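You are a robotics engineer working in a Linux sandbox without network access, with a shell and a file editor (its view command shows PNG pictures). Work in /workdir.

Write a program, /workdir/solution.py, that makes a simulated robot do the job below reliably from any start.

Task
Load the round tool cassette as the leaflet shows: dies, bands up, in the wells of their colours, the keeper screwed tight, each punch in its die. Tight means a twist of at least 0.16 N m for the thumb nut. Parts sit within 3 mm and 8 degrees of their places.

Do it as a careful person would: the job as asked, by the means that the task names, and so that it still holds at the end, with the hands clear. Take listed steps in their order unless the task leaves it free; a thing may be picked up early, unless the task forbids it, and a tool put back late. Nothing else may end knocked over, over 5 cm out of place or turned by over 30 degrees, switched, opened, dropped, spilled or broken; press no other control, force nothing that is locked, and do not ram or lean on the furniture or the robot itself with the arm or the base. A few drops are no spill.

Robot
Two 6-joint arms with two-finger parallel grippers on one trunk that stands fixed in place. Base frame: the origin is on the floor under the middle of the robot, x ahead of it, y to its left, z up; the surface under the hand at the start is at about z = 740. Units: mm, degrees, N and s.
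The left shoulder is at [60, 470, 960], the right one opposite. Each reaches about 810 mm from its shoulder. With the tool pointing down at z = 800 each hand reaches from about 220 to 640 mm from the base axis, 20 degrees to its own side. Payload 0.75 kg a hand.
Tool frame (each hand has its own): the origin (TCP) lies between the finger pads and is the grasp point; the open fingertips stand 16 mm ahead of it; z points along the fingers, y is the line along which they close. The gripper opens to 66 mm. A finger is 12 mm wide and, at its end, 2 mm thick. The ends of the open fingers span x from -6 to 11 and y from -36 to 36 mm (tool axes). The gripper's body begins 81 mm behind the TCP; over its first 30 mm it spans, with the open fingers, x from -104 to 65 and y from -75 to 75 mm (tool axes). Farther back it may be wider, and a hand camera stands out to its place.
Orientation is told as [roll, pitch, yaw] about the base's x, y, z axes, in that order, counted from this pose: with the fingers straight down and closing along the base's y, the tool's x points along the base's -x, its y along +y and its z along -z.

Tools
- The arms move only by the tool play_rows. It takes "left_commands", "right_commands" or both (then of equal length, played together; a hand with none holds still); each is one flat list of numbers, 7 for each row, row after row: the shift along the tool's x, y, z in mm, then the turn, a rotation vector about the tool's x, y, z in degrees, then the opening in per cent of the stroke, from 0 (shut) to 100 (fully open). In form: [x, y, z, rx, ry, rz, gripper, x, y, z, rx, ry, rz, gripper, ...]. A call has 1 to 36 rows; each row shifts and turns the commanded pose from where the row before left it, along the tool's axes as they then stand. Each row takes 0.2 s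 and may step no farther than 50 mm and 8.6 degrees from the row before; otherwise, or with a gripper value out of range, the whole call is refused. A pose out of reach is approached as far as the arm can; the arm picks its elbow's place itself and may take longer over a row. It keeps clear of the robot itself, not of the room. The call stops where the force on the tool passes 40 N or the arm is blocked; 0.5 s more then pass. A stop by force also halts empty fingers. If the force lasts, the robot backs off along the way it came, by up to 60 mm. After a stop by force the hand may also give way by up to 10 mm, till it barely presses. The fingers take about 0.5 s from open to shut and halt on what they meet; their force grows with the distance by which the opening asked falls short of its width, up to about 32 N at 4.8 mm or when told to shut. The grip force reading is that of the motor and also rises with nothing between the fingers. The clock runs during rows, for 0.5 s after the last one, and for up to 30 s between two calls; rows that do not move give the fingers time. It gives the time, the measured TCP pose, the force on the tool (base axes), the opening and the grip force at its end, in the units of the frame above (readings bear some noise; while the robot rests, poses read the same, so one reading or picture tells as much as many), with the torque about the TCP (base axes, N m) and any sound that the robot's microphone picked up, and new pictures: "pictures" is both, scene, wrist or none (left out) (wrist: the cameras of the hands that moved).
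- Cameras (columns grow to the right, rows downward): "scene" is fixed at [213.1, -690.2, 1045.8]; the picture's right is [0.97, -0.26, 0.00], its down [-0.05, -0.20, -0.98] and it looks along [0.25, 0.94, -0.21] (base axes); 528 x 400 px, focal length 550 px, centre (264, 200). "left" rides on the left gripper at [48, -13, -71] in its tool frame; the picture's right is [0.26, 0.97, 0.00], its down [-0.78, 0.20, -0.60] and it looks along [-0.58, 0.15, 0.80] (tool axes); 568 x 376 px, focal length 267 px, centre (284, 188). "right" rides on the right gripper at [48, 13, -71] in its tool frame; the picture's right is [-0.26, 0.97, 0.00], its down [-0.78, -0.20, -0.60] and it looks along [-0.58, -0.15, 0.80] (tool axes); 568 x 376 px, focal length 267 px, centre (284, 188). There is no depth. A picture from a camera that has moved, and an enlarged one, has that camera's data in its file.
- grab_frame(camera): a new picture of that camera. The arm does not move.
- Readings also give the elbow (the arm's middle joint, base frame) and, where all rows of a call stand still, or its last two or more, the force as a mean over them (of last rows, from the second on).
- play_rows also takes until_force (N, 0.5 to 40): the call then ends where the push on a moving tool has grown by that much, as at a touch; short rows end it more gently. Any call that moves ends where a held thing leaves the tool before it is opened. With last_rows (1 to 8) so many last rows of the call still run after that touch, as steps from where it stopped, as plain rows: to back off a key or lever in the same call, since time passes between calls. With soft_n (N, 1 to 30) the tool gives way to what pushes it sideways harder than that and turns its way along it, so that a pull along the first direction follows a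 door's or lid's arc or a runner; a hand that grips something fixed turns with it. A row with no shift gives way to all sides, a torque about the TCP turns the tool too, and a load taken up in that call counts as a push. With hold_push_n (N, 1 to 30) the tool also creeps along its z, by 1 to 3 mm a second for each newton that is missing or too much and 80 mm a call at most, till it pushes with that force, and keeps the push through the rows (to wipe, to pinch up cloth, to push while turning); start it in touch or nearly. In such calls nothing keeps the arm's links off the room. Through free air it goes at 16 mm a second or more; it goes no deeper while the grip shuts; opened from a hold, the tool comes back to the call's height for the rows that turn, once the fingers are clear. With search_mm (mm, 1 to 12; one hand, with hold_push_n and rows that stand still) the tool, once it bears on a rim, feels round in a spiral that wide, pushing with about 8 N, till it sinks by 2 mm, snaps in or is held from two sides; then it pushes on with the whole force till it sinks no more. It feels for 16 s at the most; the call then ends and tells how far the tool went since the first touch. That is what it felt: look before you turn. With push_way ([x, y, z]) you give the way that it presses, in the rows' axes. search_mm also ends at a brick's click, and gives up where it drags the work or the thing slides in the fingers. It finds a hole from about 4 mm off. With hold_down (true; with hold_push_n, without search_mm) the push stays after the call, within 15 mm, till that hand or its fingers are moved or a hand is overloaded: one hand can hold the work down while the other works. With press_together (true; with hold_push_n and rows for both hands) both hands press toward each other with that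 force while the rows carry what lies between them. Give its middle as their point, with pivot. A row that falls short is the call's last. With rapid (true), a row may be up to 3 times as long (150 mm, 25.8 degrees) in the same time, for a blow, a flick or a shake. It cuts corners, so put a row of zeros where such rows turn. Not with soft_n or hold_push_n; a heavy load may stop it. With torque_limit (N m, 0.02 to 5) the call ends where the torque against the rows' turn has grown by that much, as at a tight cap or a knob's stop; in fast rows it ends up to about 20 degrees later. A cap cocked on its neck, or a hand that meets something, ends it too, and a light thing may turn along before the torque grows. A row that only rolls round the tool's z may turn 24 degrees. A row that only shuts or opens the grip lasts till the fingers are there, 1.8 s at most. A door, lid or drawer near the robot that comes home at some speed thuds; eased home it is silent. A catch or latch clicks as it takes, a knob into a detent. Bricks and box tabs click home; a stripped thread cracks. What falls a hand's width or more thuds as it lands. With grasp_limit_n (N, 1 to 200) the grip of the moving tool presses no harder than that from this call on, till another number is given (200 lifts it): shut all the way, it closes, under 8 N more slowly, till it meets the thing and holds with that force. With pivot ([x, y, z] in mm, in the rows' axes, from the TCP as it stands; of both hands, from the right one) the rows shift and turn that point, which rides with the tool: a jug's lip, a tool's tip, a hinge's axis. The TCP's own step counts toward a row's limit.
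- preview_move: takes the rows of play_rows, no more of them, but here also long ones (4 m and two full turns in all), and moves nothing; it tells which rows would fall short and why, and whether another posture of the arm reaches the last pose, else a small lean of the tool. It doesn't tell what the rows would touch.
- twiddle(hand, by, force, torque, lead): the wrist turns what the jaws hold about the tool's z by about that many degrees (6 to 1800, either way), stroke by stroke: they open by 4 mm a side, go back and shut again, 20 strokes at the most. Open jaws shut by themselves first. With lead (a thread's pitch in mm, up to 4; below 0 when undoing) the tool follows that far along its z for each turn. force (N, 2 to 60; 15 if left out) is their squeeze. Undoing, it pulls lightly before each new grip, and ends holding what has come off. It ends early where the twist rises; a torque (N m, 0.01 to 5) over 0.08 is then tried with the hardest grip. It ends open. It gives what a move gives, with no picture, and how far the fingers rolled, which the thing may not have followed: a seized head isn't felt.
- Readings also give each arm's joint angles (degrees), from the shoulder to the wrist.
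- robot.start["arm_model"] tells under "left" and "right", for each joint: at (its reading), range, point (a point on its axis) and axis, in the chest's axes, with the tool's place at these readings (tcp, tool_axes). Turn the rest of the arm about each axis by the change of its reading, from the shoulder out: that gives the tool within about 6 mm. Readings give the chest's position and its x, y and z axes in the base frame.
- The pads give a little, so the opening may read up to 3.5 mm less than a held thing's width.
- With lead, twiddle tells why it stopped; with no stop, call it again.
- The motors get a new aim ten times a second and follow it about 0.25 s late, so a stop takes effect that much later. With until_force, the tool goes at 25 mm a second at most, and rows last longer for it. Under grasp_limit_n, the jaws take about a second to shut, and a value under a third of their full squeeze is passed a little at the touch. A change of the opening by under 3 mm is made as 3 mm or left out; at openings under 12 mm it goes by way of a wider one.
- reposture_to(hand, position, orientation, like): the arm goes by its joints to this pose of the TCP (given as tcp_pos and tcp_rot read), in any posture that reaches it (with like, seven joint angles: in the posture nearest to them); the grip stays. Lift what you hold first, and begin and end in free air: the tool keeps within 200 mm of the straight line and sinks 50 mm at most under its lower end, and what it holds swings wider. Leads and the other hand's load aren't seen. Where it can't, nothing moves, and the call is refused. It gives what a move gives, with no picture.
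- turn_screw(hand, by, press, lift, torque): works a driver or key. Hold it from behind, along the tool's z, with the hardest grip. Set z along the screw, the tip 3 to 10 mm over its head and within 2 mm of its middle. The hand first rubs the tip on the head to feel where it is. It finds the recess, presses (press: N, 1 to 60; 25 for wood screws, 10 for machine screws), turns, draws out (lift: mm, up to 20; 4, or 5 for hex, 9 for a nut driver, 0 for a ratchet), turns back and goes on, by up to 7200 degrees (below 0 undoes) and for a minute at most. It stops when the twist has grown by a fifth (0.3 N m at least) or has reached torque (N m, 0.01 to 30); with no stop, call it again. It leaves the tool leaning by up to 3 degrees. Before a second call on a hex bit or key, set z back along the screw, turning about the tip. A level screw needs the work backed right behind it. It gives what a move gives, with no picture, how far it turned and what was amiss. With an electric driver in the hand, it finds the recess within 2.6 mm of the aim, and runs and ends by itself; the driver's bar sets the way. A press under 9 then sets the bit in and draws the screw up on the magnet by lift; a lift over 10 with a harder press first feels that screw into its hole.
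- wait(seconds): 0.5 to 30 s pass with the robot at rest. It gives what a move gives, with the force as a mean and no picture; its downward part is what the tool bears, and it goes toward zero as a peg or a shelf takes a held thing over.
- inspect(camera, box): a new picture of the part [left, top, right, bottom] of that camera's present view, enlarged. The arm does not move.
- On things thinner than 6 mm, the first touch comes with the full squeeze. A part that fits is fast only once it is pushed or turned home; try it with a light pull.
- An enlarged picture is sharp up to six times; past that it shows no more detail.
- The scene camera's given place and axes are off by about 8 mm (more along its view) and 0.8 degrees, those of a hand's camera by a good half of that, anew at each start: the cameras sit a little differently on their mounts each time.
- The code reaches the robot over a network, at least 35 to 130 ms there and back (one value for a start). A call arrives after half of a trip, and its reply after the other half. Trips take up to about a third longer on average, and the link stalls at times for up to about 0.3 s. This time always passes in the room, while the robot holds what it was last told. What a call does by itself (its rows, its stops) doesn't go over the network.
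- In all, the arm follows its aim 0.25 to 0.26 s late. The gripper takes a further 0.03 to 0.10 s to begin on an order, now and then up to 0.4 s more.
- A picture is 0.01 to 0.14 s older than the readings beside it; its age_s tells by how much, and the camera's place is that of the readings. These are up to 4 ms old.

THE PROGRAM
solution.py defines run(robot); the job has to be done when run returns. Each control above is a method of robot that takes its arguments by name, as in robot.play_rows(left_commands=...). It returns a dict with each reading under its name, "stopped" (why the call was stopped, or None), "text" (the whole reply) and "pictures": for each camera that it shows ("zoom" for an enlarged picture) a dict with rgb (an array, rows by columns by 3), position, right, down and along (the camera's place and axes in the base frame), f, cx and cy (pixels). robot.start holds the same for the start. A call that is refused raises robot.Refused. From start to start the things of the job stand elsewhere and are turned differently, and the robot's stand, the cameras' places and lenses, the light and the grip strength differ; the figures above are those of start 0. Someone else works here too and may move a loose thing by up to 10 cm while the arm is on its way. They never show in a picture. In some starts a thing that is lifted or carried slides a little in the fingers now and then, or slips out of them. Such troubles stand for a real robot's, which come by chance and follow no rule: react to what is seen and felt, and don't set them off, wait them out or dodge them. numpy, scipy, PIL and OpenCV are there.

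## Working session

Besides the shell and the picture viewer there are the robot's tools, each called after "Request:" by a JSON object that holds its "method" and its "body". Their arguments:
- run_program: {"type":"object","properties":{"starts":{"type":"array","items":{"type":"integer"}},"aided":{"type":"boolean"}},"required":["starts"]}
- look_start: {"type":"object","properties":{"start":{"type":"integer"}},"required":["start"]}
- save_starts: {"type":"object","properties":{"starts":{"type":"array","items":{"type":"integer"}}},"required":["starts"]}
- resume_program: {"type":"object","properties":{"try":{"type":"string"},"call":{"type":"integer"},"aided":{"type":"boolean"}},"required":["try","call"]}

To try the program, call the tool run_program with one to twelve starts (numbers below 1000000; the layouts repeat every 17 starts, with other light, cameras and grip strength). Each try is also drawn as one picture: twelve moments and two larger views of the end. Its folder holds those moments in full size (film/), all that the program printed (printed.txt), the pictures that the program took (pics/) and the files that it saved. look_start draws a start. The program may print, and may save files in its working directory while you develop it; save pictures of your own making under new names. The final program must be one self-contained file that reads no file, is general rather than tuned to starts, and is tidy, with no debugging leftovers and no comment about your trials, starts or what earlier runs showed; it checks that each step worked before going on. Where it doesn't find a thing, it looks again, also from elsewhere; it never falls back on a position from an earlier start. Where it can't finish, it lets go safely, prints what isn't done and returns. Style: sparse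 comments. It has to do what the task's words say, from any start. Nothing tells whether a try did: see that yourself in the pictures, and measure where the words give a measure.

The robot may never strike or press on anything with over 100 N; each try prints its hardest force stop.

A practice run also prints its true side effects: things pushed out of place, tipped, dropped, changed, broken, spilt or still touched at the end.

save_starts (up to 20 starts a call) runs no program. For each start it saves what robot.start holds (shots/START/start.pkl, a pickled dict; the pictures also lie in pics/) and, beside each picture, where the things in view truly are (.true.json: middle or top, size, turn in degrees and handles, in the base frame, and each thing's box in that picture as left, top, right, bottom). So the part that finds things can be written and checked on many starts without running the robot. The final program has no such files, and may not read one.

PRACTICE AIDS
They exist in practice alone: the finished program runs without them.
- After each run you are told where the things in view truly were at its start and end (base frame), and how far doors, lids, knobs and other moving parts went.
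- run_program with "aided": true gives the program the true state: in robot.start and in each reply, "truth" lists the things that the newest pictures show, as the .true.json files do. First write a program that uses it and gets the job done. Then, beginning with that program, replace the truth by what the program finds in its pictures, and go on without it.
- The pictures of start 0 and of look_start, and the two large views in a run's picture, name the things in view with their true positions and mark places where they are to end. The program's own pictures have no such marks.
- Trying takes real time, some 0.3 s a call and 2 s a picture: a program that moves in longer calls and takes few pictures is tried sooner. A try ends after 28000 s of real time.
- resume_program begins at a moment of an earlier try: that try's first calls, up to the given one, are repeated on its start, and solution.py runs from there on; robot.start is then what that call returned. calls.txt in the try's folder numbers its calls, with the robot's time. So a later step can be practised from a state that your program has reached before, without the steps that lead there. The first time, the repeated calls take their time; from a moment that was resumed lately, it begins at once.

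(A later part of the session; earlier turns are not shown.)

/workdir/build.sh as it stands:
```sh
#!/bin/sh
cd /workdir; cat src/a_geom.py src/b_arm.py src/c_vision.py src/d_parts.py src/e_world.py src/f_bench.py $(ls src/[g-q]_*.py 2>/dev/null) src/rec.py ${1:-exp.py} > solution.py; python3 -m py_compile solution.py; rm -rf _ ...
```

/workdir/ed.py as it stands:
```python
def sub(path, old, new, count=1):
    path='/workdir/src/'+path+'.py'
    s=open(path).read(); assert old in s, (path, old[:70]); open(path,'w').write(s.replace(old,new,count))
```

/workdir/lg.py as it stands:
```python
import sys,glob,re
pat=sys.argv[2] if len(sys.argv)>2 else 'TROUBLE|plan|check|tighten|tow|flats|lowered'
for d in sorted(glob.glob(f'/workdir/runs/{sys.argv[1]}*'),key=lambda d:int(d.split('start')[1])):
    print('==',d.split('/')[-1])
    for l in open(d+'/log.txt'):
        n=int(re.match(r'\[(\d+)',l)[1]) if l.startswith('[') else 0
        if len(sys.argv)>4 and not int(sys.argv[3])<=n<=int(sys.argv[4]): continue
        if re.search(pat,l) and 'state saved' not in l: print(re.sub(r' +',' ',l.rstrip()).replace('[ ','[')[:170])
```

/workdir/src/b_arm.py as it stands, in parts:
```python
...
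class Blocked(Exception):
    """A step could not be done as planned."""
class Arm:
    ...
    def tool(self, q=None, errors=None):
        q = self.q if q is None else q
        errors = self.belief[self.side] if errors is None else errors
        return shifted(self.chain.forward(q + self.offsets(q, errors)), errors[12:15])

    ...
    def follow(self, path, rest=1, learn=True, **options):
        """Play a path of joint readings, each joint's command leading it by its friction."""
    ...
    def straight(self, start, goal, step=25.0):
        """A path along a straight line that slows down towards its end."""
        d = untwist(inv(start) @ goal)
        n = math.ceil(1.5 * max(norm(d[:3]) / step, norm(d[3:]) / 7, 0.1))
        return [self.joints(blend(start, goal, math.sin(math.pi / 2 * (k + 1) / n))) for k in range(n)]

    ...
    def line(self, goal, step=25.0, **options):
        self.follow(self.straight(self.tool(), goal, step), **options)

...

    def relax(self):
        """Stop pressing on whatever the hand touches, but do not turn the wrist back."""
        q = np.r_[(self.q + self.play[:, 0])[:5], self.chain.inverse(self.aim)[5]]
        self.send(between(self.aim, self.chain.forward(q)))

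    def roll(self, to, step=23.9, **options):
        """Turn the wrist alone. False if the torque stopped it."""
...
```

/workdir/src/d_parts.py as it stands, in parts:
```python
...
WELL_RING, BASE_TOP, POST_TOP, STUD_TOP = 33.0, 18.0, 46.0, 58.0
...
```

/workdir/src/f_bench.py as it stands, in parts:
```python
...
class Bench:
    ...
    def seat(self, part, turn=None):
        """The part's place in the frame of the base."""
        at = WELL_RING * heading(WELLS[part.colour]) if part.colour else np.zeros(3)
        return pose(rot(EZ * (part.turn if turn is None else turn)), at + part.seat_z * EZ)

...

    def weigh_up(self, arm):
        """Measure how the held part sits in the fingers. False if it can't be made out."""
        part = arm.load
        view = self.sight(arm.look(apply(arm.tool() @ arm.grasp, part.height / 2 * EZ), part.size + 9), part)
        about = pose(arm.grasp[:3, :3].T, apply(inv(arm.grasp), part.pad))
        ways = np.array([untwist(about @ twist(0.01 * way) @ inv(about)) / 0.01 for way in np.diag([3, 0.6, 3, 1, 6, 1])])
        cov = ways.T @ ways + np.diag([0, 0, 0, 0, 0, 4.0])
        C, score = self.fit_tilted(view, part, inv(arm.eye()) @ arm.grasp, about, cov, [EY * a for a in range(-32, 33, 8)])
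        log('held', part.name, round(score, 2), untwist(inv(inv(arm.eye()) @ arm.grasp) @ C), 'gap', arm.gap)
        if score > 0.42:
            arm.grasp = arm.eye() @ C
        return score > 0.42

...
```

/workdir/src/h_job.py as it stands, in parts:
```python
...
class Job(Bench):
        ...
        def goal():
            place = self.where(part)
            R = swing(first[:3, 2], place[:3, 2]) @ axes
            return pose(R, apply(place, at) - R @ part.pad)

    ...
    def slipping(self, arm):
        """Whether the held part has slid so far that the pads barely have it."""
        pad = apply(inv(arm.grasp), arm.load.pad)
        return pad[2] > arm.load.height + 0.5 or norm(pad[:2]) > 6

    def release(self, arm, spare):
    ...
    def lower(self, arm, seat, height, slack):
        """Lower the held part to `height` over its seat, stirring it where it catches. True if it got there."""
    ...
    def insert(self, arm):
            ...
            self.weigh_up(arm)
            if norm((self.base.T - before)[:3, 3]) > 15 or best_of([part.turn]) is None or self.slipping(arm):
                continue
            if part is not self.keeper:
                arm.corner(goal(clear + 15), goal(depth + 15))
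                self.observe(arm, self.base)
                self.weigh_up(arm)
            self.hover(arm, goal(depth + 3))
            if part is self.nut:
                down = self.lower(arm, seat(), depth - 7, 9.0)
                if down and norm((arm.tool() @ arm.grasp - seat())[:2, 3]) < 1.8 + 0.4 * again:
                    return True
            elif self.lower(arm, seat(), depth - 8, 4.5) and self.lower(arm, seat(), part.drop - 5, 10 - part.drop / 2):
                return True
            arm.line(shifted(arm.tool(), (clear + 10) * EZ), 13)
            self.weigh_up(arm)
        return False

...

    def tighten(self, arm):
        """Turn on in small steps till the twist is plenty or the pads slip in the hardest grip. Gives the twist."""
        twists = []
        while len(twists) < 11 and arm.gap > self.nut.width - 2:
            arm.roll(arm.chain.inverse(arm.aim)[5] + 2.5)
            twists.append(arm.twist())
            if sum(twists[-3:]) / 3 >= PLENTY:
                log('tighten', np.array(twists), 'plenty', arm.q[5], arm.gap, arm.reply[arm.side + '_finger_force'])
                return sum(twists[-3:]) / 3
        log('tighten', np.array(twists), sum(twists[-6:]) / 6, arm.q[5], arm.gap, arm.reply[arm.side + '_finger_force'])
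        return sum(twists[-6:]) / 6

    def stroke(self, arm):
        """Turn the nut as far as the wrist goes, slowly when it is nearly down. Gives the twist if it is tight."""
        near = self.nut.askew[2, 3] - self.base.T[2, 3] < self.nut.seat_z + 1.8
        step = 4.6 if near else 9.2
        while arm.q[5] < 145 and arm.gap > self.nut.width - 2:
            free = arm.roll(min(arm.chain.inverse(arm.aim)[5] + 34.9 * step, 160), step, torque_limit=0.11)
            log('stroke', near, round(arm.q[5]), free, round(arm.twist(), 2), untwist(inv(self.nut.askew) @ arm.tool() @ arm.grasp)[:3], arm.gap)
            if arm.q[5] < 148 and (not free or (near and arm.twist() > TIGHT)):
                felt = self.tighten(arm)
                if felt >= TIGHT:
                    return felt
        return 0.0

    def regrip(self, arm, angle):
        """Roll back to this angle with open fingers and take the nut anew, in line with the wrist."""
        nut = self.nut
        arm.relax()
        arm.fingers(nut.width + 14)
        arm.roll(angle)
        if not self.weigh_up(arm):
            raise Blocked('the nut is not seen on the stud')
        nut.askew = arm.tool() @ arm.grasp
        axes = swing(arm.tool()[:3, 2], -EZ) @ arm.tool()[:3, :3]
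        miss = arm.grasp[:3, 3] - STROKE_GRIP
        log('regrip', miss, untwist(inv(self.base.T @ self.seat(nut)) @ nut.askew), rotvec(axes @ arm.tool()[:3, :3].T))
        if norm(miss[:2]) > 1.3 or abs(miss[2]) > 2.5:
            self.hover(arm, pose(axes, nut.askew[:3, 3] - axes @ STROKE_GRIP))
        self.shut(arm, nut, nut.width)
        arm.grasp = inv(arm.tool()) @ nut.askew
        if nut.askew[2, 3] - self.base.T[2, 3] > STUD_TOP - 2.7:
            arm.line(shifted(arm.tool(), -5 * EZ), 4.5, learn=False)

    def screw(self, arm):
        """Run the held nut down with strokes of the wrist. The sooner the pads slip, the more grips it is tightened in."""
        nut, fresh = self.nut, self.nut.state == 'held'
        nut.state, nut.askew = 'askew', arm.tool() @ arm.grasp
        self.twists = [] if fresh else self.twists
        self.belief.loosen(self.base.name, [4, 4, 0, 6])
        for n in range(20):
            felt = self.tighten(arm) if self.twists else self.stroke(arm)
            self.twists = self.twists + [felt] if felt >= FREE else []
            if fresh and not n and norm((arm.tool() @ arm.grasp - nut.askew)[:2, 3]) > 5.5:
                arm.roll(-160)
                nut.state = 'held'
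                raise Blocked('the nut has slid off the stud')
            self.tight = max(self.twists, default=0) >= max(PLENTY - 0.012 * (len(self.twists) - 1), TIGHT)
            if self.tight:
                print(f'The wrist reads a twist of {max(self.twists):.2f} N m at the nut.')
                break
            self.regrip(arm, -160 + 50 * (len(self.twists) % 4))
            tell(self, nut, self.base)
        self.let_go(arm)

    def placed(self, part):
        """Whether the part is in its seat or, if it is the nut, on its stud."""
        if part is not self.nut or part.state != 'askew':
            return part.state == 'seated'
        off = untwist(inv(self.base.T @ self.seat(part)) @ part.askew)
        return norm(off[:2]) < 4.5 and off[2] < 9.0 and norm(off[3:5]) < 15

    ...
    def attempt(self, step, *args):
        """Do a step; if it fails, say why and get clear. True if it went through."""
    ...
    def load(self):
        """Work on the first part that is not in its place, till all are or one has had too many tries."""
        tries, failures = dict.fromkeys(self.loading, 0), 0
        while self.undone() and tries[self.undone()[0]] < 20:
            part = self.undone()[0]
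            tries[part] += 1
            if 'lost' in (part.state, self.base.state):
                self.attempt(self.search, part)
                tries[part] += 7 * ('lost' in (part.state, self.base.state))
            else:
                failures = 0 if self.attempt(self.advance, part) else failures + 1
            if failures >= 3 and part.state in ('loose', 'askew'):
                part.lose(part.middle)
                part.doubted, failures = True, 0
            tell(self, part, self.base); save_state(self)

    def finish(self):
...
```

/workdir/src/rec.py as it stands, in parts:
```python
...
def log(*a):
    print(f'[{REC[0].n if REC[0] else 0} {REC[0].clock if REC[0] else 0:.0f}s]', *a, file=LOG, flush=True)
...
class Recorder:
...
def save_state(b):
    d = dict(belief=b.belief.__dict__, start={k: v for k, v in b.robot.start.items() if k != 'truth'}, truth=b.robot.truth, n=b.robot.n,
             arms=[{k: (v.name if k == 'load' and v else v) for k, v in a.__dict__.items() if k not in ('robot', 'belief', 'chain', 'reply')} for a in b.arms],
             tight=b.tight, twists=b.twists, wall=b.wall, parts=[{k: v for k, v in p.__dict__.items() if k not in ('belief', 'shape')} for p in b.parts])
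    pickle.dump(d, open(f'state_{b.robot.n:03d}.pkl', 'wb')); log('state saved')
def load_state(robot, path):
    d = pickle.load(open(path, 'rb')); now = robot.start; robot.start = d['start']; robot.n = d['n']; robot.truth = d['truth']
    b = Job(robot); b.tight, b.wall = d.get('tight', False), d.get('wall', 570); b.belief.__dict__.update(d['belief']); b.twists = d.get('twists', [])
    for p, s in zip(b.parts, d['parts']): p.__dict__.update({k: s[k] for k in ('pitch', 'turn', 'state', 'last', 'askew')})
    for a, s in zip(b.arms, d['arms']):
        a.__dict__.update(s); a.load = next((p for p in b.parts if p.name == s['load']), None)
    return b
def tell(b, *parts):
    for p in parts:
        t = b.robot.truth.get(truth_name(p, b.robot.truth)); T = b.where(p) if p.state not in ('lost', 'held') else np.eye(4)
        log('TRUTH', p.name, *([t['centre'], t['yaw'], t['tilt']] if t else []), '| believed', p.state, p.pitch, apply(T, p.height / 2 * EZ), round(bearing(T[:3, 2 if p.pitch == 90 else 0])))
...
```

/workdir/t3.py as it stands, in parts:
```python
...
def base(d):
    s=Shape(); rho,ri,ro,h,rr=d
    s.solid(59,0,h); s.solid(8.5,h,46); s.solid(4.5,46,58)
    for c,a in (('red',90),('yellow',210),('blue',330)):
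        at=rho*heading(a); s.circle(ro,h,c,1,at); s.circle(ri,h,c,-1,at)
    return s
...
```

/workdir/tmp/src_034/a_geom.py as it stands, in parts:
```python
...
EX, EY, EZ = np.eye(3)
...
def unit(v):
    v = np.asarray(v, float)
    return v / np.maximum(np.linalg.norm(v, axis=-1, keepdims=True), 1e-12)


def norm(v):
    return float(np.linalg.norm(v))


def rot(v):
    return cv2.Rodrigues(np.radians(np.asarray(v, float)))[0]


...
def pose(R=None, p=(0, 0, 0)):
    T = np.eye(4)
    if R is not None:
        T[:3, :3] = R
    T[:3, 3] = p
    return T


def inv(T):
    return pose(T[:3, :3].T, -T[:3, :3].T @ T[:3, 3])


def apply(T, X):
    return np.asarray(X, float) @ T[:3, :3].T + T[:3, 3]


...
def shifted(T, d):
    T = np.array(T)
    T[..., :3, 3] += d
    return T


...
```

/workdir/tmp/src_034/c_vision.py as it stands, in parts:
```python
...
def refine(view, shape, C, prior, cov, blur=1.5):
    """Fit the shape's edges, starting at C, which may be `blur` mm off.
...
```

View /workdir/tmp/m.png

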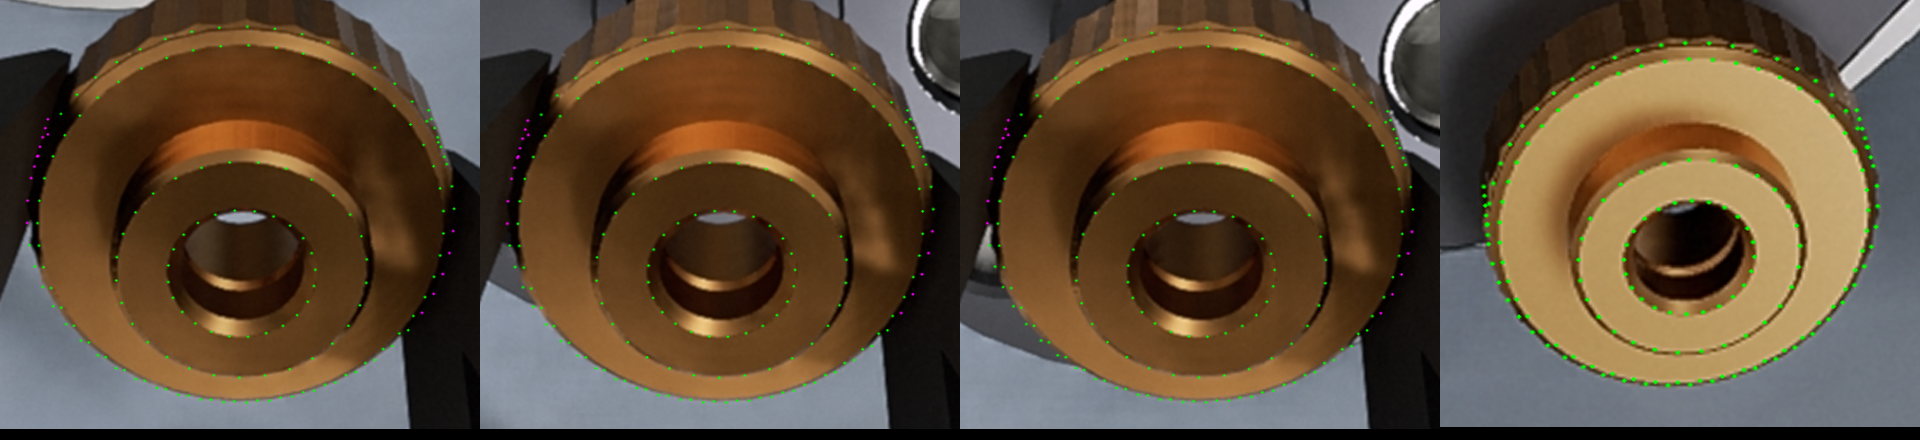

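```bash
cd /workdir && cp -r src tmp/src_040 && python3 - <<'E'
from ed import sub
sub('b_arm','''    def relax(self):''','''    def press(self, goal):
        """Come down to the goal and bear on by the shoulder alone, as the wrist would carry the hand aside."""
        path = self.straight(self.tool(), goal, 4.5)
        self.follow(path + [path[-1] + (0, 0.5, 0, 0, 0, 0)], rest=2, learn=False)

    def relax(self):''')
sub('h_job','''            if part is self.nut:
                down = self.lower(arm, seat(), depth - 7, 9.0)
                if down and norm((arm.tool() @ arm.grasp - seat())[:2, 3]) < 1.8 + 0.4 * again:
                    return True
''','''            if part is self.nut:
                arm.press(goal(depth - 2.5))
                left = (arm.tool() @ arm.grasp - seat())[:3, 3]
                log('lowered 2.0', left, arm.reply[arm.side + '_force'])
                if left[2] > depth - 4.5 and norm(left[:2]) + 1.5 * max(left[2] - depth + 1.4, 0) < 1.5 + 0.3 * again:
                    return True
''')
sub('h_job','''            arm.line(shifted(arm.tool(), -5 * EZ), 4.5, learn=False)
''','''            arm.press(shifted(arm.tool(), -EZ))
''')
sub('h_job','''        """Whether the held part has slid so far that the pads barely have it."""
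        pad = apply(inv(arm.grasp), arm.load.pad)
        return pad[2] > arm.load.height + 0.5 or norm(pad[:2]) > 6
''','''        """Whether the pads barely have the held part or, if it is the nut, hold it out of line with the wrist."""
        part, pad = arm.load, apply(inv(arm.grasp), arm.load.pad)
        if part is self.nut and (norm(arm.grasp[:2, 3]) > 2 + 0.2 * part.relay_cost or arm.grasp[2, 2] > -0.98):
            return True
        return pad[2] > part.height + 0.5 or norm(pad[:2]) > 6
''')
sub('h_job','''            if fresh and not n and norm((arm.tool() @ arm.grasp - nut.askew)[:2, 3]) > 5.5:
                arm.roll(-160)
                nut.state = 'held'
                raise Blocked('the nut has slid off the stud')
''','''            slid = n == 0 and (norm((arm.tool() @ arm.grasp - nut.askew)[:2, 3]) > 5.5 or arm.gap < nut.width - 2)
            if fresh and (slid or (n == 3 and self.nut_height() > STUD_TOP - 2.7)):
                arm.roll(-160)
                nut.state = 'held'
                raise Blocked('the nut has not caught the thread')
''')
sub('h_job','''    def tighten(self, arm):''','''    def nut_height(self):
        return self.nut.askew[2, 3] - self.base.T[2, 3]

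    def tighten(self, arm):''')
sub('h_job','''self.nut.askew[2, 3] - self.base.T[2, 3] < self.nut.seat_z + 1.8''','''self.nut_height() < self.nut.seat_z + 1.8''')
sub('h_job','''if nut.askew[2, 3] - self.base.T[2, 3] > STUD_TOP - 2.7:''','''if self.nut_height() > STUD_TOP - 2.7:''')
sub('h_job','''and off[2] < 9.0 and''','''and -3.5 < off[2] < 9.0 and''')
sub('h_job','''            tries[part] += 1
''','''            tries[part] += 4 if self.placed(part) else 1
''')
sub('f_bench','''        log('held', part.name, round(score, 2), untwist''','''        if part is self.nut and part.state == 'held':
            C, score = self.either_end(view, C, score, cov)
        log('held', part.name, round(score, 2), untwist''')
sub('f_bench','''    def weigh_up(self, arm):''','''    def either_end(self, view, C, score, cov):
        """Seen along its axis, the nut looks much the same from both ends; its boss is the harder one to make out."""
        T = C @ pose(rot(EY * 180), 21 * EZ)
        T, _, other = refine(view, self.nut.shape, T, T, cov, 0.8)
        log('ends', round(score, 2), round(other, 2), round(unit(inv(C)[:3, 3])[2], 2))
        facing = unit(inv(C)[:3, 3])[2]
        return (T, other) if abs(facing) > 0.6 and other > score * (0.85 if facing > 0 else 1.18) else (C, score)

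    def weigh_up(self, arm):''')
E
cat > exp2.py <<'E'


def run(robot):
    job = load_state(Recorder(robot), '/workdir/runs/040_start332/state_216.pkl')
    while not job.tight and job.robot.n < 400:
        job.attempt(job.advance, job.nut)
        tell(job, job.nut, job.base); save_state(job)
    job.finish()
E
./build.sh exp2.py
```

```text
(no output)
```

Request:
{"method": "resume_program", "body": {"try": "040_start332", "call": 216, "aided": true}}

```text
start 332: the program ran to its end; ended at 522 s after 99 calls; force stops 0; side effects: none; picture: runs/041_start332/film.png
truly, at the start (base frame, mm): cassette base middle [350.0, -37.0, 769.0], turned 36.0 degrees; red upsetting die middle [511.0, 141.0, 753.0], turned 86.0 degrees; red upsetting punch middle [572.0, -12.0, 771.0], turned -165.0 degrees; yellow hexagon die middle [576.0, 137.0, 753.0], turned 60.0 degrees; yellow hexagon punch middle [450.0, 149.0, 771.0], turned 113.0 degrees; blue piercing die middle [516.0, 10.0, 753.0], turned 107.0 degrees; blue piercing punch middle [459.0, 47.0, 771.0], turned 166.0 degrees; keeper disc middle [311.0, -214.0, 748.0], turned -103.0 degrees; thumb nut middle [511.0, -345.0, 748.0], turned 149.0 degrees; punch stand middle [510.0, -185.0, 752.0], turned -90.0 degrees; carbide segment middle [345.0, -437.0, 754.0], turned 110.0 degrees; carbide segment middle [410.0, -437.0, 754.0], turned -110.0 degrees
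truly, at the end (base frame, mm): cassette base middle [355.0, -34.0, 769.0], turned 29.0 degrees; red upsetting die middle [338.0, -5.0, 759.0], turned 80.0 degrees; red upsetting punch middle [572.0, -12.0, 771.0], turned -165.0 degrees; yellow hexagon die middle [338.0, -62.0, 759.0], turned -1.0 degrees; yellow hexagon punch middle [450.0, 149.0, 771.0], turned 113.0 degrees; blue piercing die middle [388.0, -34.0, 759.0], turned 142.0 degrees; blue piercing punch middle [459.0, 47.0, 771.0], turned 166.0 degrees; keeper disc middle [355.0, -33.0, 780.0], turned -91.0 degrees; thumb nut middle [355.0, -34.0, 797.0], turned 122.0 degrees; carbide segment middle [345.0, -437.0, 754.0], turned 110.0 degrees; carbide segment middle [345.0, -495.0, 754.0], turned -10.0 degrees; carbide segment middle [410.0, -437.0, 754.0], turned -110.0 degrees; carbide segment middle [410.0, -495.0, 754.0], turned 10.0 degrees; carbide segment middle [475.0, -437.0, 754.0], turned 40.0 degrees; carbide segment middle [475.0, -495.0, 754.0], turned 175.0 degrees; flanged casing middle [415.0, -620.0, 757.0], turned -90.0 degrees
The wrist reads a twist of 0.36 N m at the nut.
Not done: yellow punch, red punch, blue punch
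```

```bash
cd /workdir && python3 lg.py 041_start332 'TROUBLE|plan|ends|lowered|hover|TRUTH nut|stroke|regrip|tighten' | cut -c1-140 | head -60
cat > exp2.py <<'E'


def run(robot):
    job = load_state(Recorder(robot), '/workdir/runs/040_start332/state_342.pkl')
    while not job.tight and job.robot.n < 600:
        job.attempt(job.search if job.nut.state == 'lost' else job.advance, job.nut)
        tell(job, job.nut, job.base); save_state(job)
    job.finish()
E
./build.sh exp2.py
```

```text
== 041_start332
[220 304s] ends 0.83 0.37 0.87
[223 308s] ends 0.83 0.38 0.87
[226 310s] ends 0.83 0.37 0.87
[227 313s] hover [-1.06 0.37 -0.26] [-0.28 0.27 0.03]
[229 315s] hover [-0.36 -0.38 -0.86] [-0.02 0.09 0.19]
[230 317s] lowered 2.0 [1.11 -1.19 7.34] [-2.4, -5.0, 11.3]
[231 324s] stroke False 160 True 0.11 [-0.14 0.59 -1.18] 28.9
[235 329s] regrip [-0.39 -0.1 2.06] [-3.16 -1.4 6.96 3.88 3.71 158.13] [0.21 -0.85 0. ]
[237 332s] TRUTH nut [367.0, -23.0, 804.0] -29.0 0 | believed askew 0 [362.95 -21.95 803.9 ] 158
[238 346s] stroke False 159 True 0.07 [-2.39 1.74 -1.81] 29.2
[242 352s] regrip [-0.55 -0.49 1.65] [-3.2 -1.48 5.97 3.85 3.56 158.05] [0.08 -0.87 -0. ]
[243 353s] TRUTH nut [367.0, -23.0, 803.0] 12.0 0 | believed askew 0 [362.92 -22.05 802.91] 158
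[244 364s] stroke False 160 True 0.04 [-1.9 1.86 -0.43] 29.2
[248 370s] regrip [-0.7 -0.15 2.81] [-3.18 -1.85 4.81 3.46 4.46 157.98] [0.02 -0.87 -0. ]
[249 371s] hover [0.24 -0.42 0.19] [0.15 -0.13 -0.53]
[250 372s] TRUTH nut [367.0, -23.0, 802.0] 53.0 0 | believed askew 0 [362.91 -22.33 801.75] 158
[251 387s] stroke False 159 True 0.12 [1.22 4.99 -1.15] 28.9
[255 393s] regrip [1.11 -2.44 1.01] [-8.27 -3.8 3.41 3.05 4.73 157.92] [0.54 -0. -0. ]
[256 394s] hover [-3.16 -4.07 -1.16] [-0.57 0.37 -0.76]
[258 397s] hover [0.15 0.8 -0.94] [-0.15 0.01 0.16]
[259 398s] TRUTH nut [362.0, -25.0, 801.0] 95.0 0 | believed askew 0 [357.77 -24.2 800.35] 158
[260 412s] stroke False 159 True 0.06 [-1.61 4.56 -1.78] 29.2
[264 418s] regrip [2.06 -3.19 -0.15] [-10.48 -5.77 2.48 3.3 4.64 158.36] [0.56 -0.32 0. ]
[265 419s] hover [-1.71 -2.22 0.05] [-0.14 0.16 -0.04]
[267 421s] hover [0.78 0.49 -0.95] [0.04 -0.07 -0.04]
[269 424s] hover [0.1 -0.86 -1.17] [-0.21 0.11 -0.03]
[270 425s] TRUTH nut [360.0, -26.0, 800.0] 137.0 0 | believed askew 0 [355.57 -26.18 799.41] 158
[271 439s] stroke False 160 True 0.0 [-2.4 4.57 -1.7 ] 28.9
[275 444s] regrip [1.19 -2.03 0.18] [-12.46 -8.06 1.43 2.76 4.47 158.73] [0.41 0.14 0. ]
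[276 446s] hover [-4.16 -1.41 -0.16] [-0.46 0.1 0.06]
[278 448s] hover [-0.29 0.27 -1.32] [-0.15 0.05 0.27]
[279 450s] TRUTH nut [358.0, -29.0, 799.0] 179.0 0 | believed askew 0 [353.52 -28.47 798.37] 158
[280 462s] stroke True 1 True 0.0 [-4.92 -1.52 -0.58] 28.9
[281 473s] stroke True 160 True 0.05 [-1.62 4.98 -2.21] 28.9
[285 479s] regrip [3.47 -2.91 -0.74] [-14.19 -10.44 0.49 -0.59 -0.06 158.52] [0.69 -0.11 0. ]
[286 480s] hover [-1.36 -1.51 0.49] [-0.12 0.39 0.38]
[288 482s] hover [-0.1 0.83 -1.25] [-0. -0.12 0.26]
[289 484s] TRUTH nut [356.0, -32.0, 798.0] -140.0 0 | believed askew 0 [351.37 -31.21 797.45] 158
[290 491s] stroke True -75 False -0.18 [-0.84 -2.87 -0.56] 29.2
[301 502s] tighten [0.2 0.26 0.33 0.26 0.3 0.28 0.25 0.27 0.27 0.29 0.34] 0.2821376160336074 -49.94030659526015 28.9 32.6
[305 506s] regrip [0.83 3.05 0.8 ] [-15.03 -10.71 0.13 -0.15 0. 110.28] [-0.44 0.94 0. ]
[306 507s] hover [0.24 -0.07 2.2 ] [0.18 -0.11 -0.72]
[307 508s] TRUTH nut [355.0, -34.0, 797.0] 126.0 0 | believed askew 0 [350.57 -31.47 797.08] 110
[310 511s] tighten [0.35 0.4 0.35] plenty -105.65785135960613 28.9 32.9
[314 516s] TRUTH nut [355.0, -34.0, 797.0] 122.0 0 | believed seated 0 [350.47 -31.15 796.94] -10
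```

Request:
{"method": "resume_program", "body": {"try": "040_start332", "call": 342, "aided": true}}

```text
start 332: the program ran to its end; ended at 774 s after 144 calls; force stops 0; side effects: none; picture: runs/042_start332/film.png
truly, at the start (base frame, mm): cassette base middle [350.0, -37.0, 769.0], turned 36.0 degrees; red upsetting die middle [511.0, 141.0, 753.0], turned 86.0 degrees; red upsetting punch middle [572.0, -12.0, 771.0], turned -165.0 degrees; yellow hexagon die middle [576.0, 137.0, 753.0], turned 60.0 degrees; yellow hexagon punch middle [450.0, 149.0, 771.0], turned 113.0 degrees; blue piercing die middle [516.0, 10.0, 753.0], turned 107.0 degrees; blue piercing punch middle [459.0, 47.0, 771.0], turned 166.0 degrees; keeper disc middle [311.0, -214.0, 748.0], turned -103.0 degrees; thumb nut middle [511.0, -345.0, 748.0], turned 149.0 degrees; punch stand middle [510.0, -185.0, 752.0], turned -90.0 degrees; carbide segment middle [345.0, -437.0, 754.0], turned 110.0 degrees; carbide segment middle [410.0, -437.0, 754.0], turned -110.0 degrees
truly, at the end (base frame, mm): cassette base middle [364.0, -7.0, 769.0], turned 34.0 degrees; red upsetting die middle [345.0, 20.0, 759.0], turned 85.0 degrees; red upsetting punch middle [572.0, -12.0, 771.0], turned -165.0 degrees; yellow hexagon die middle [349.0, -37.0, 759.0], turned 4.0 degrees; yellow hexagon punch middle [450.0, 149.0, 771.0], turned 113.0 degrees; blue piercing die middle [396.0, -5.0, 759.0], turned 146.0 degrees; blue piercing punch middle [459.0, 47.0, 771.0], turned 166.0 degrees; keeper disc middle [364.0, -7.0, 780.0], turned -82.0 degrees; thumb nut middle [364.0, -7.0, 797.0], turned 151.0 degrees; carbide segment middle [345.0, -437.0,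 754.0], turned 110.0 degrees; carbide segment middle [345.0, -495.0, 754.0], turned -10.0 degrees; carbide segment middle [410.0, -437.0, 754.0], turned -110.0 degrees; carbide segment middle [410.0, -495.0, 754.0], turned 10.0 degrees; carbide segment middle [475.0, -437.0, 754.0], turned 40.0 degrees; carbide segment middle [475.0, -495.0, 754.0], turned 175.0 degrees; flanged casing middle [415.0, -620.0, 757.0], turned -90.0 degrees
The wrist reads a twist of 0.33 N m at the nut.
Not done: yellow punch, red punch, blue punch
```

```bash
cd /workdir; python3 lg.py 042_start332 'TROUBLE|plan|ends|lowered|TRUTH nut|stroke|tighten|down|fit nut' | cut -c1-150 | head -70
```

```text
== 042_start332
[342 474s] plan nut left cost 2.2 lean -9 yaw -112 open 52.0 rest None
[346 485s] plan nut left cost 3.6 lean -1 yaw 38 open 52.0 rest None
[359 504s] ends 0.61 0.67 0.85
[359 504s] TRUTH nut [379.0, 30.0, 839.0] -158.0 180 | believed held 180 [0. 0. 8.] 0
[361 509s] ends 0.5 0.52 -0.79
[363 513s] down [-2. -1.16 -1.55 0.27 -0.56 -0.12]
[367 517s] fit nut 180 0.69 miss [-0.04 0.67 -1.04 -0.18 -0.15 -1.21] surprise 1.0
[367 517s] TRUTH nut [331.0, 130.0, 748.0] 113.0 180 | believed loose 180 [331. 133.66 747.49] -31
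[367 517s] plan nut left cost 33.7 lean -35 yaw -121 open 52.0 rest (array([334. , 141.93, 755. ]), 90)
[369 524s] fit nut 180 0.68 miss [-0.05 -0.22 2.5 -0.01 -0.09 7.22] surprise 0.5
[371 526s] fit nut 180 0.68 miss [0.03 0.11 0.51 -0.05 0.09 -1.04] surprise 0.9
[375 532s] ends 0.71 0.67 -0.99
[377 537s] ends 0.64 0.53 -0.99
[379 541s] down [0.44 -0.04 0.69 -0.35 -0.06 0.17]
[383 546s] fit nut 90 0.55 miss [0.19 -2.3 -1.74 0.67 -0.01 0.01] surprise 0.6
[383 546s] TRUTH nut [332.0, 129.0, 755.0] 150.0 90 | believed loose 90 [331.07 131.86 755.06] -119
[383 546s] plan nut left cost 18.2 lean 55 yaw 61 open 52.0 rest (array([375., 240., 740.]), 0)
[386 558s] fit nut 90 0.68 miss [0.43 -0.24 0.44 -0.28 0.38 -0.03] surprise 1.4
[388 561s] fit nut 90 0.73 miss [0.04 0.13 -0.07 -0.24 0.27 0.01] surprise 1.0
[392 566s] ends 0.68 0.39 0.99
[394 571s] ends 0.81 0.48 0.99
[396 575s] down [-0.26 0.88 -0.56 0.25 0.18 0.13]
[400 579s] fit nut 0 0.82 miss [-0.27 -0.12 0.38 -0.51 -0.59 0.05] surprise 1.6
[400 579s] TRUTH nut [376.0, 235.0, 748.0] 139.0 0 | believed loose 0 [374.84 239.35 747.79] -160
[400 579s] plan nut left cost 1.1 lean 0 yaw -40 open 52.0 rest None
[402 584s] fit nut 0 0.82 miss [-0.69 0.81 -2.63 0.09 -0.13 3.9 ] surprise 0.7
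[404 586s] fit nut 0 0.82 miss [0.17 -0.37 0.43 0.27 0.05 -1.02] surprise 1.5
[408 591s] ends 0.8 0.37 0.88
[408 591s] TRUTH nut [377.0, 234.0, 795.0] 139.0 1 | believed held 0 [0. 0. 8.] 0
[411 594s] ends 0.79 0.36 0.88
[414 596s] ends 0.79 0.35 0.88
[420 604s] lowered 2.0 [0.81 -0.39 7.4 ] [-13.5, 22.2, 4.8]
[421 612s] stroke False 160 True 0.05 [0.88 -0.75 -0.89] 29.2
[428 622s] TRUTH nut [368.0, -14.0, 804.0] -38.0 0 | believed askew 0 [368.04 -10.16 804.06] -16
[429 635s] stroke False 160 True 0.03 [0.12 -0.21 -1.2 ] 28.9
[434 642s] TRUTH nut [368.0, -14.0, 803.0] 3.0 0 | believed askew 0 [367.78 -9.75 802.93] -16
[435 654s] stroke False 160 True 0.09 [-0.22 -0.09 -0.92] 28.9
[441 663s] TRUTH nut [367.0, -14.0, 802.0] 44.0 0 | believed askew 0 [367.97 -9.76 801.96] -15
[442 672s] stroke False 160 True 0.08 [-2.14 2.17 -0.56] 29.2
[448 681s] TRUTH nut [366.0, -11.0, 801.0] 85.0 0 | believed askew 0 [366.73 -7.8 800.8 ] -16
[449 693s] stroke False 159 True 0.02 [-1.76 1.46 -0.79] 28.9
[459 706s] TRUTH nut [365.0, -10.0, 800.0] 126.0 0 | believed askew 0 [365.36 -5.65 799.76] -15
[460 718s] stroke False 160 True 0.03 [-0.48 -0.15 -1.41] 29.2
[466 726s] TRUTH nut [365.0, -9.0, 799.0] 166.0 0 | believed askew 0 [365.09 -5.19 798.47] -16
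[467 737s] stroke True 1 True 0.07 [0.36 -0.41 -0.54] 29.2
[468 745s] stroke True 160 True 0.1 [-2.17 0.71 -1.54] 29.2
[476 756s] TRUTH nut [364.0, -7.0, 798.0] -153.0 0 | believed askew 0 [363.88 -3.25 797.25] -16
[477 761s] stroke True -109 False -0.28 [0.84 0.21 -0.16] 28.9
[481 765s] tighten [0.17 0.3 0.31 0.37] plenty -102.16834996496699 28.9 33.2
[485 769s] TRUTH nut [364.0, -7.0, 797.0] 151.0 0 | believed seated 0 [364.07 -3.66 797.05] -156
```

```bash
cd /workdir && cat exp.py && ./build.sh && python3 -c "print([(s,s%17) for s in (332,321,349,355,341,342,343,344,345,346,347,348)])"
```

```text
def run(robot):
    job = Job(Recorder(robot))
    job.attempt(job.begin)
    job.load()
    job.finish()
[(332, 9), (321, 15), (349, 9), (355, 15), (341, 1), (342, 2), (343, 3), (344, 4), (345, 5), (346, 6), (347, 7), (348, 8)]
```

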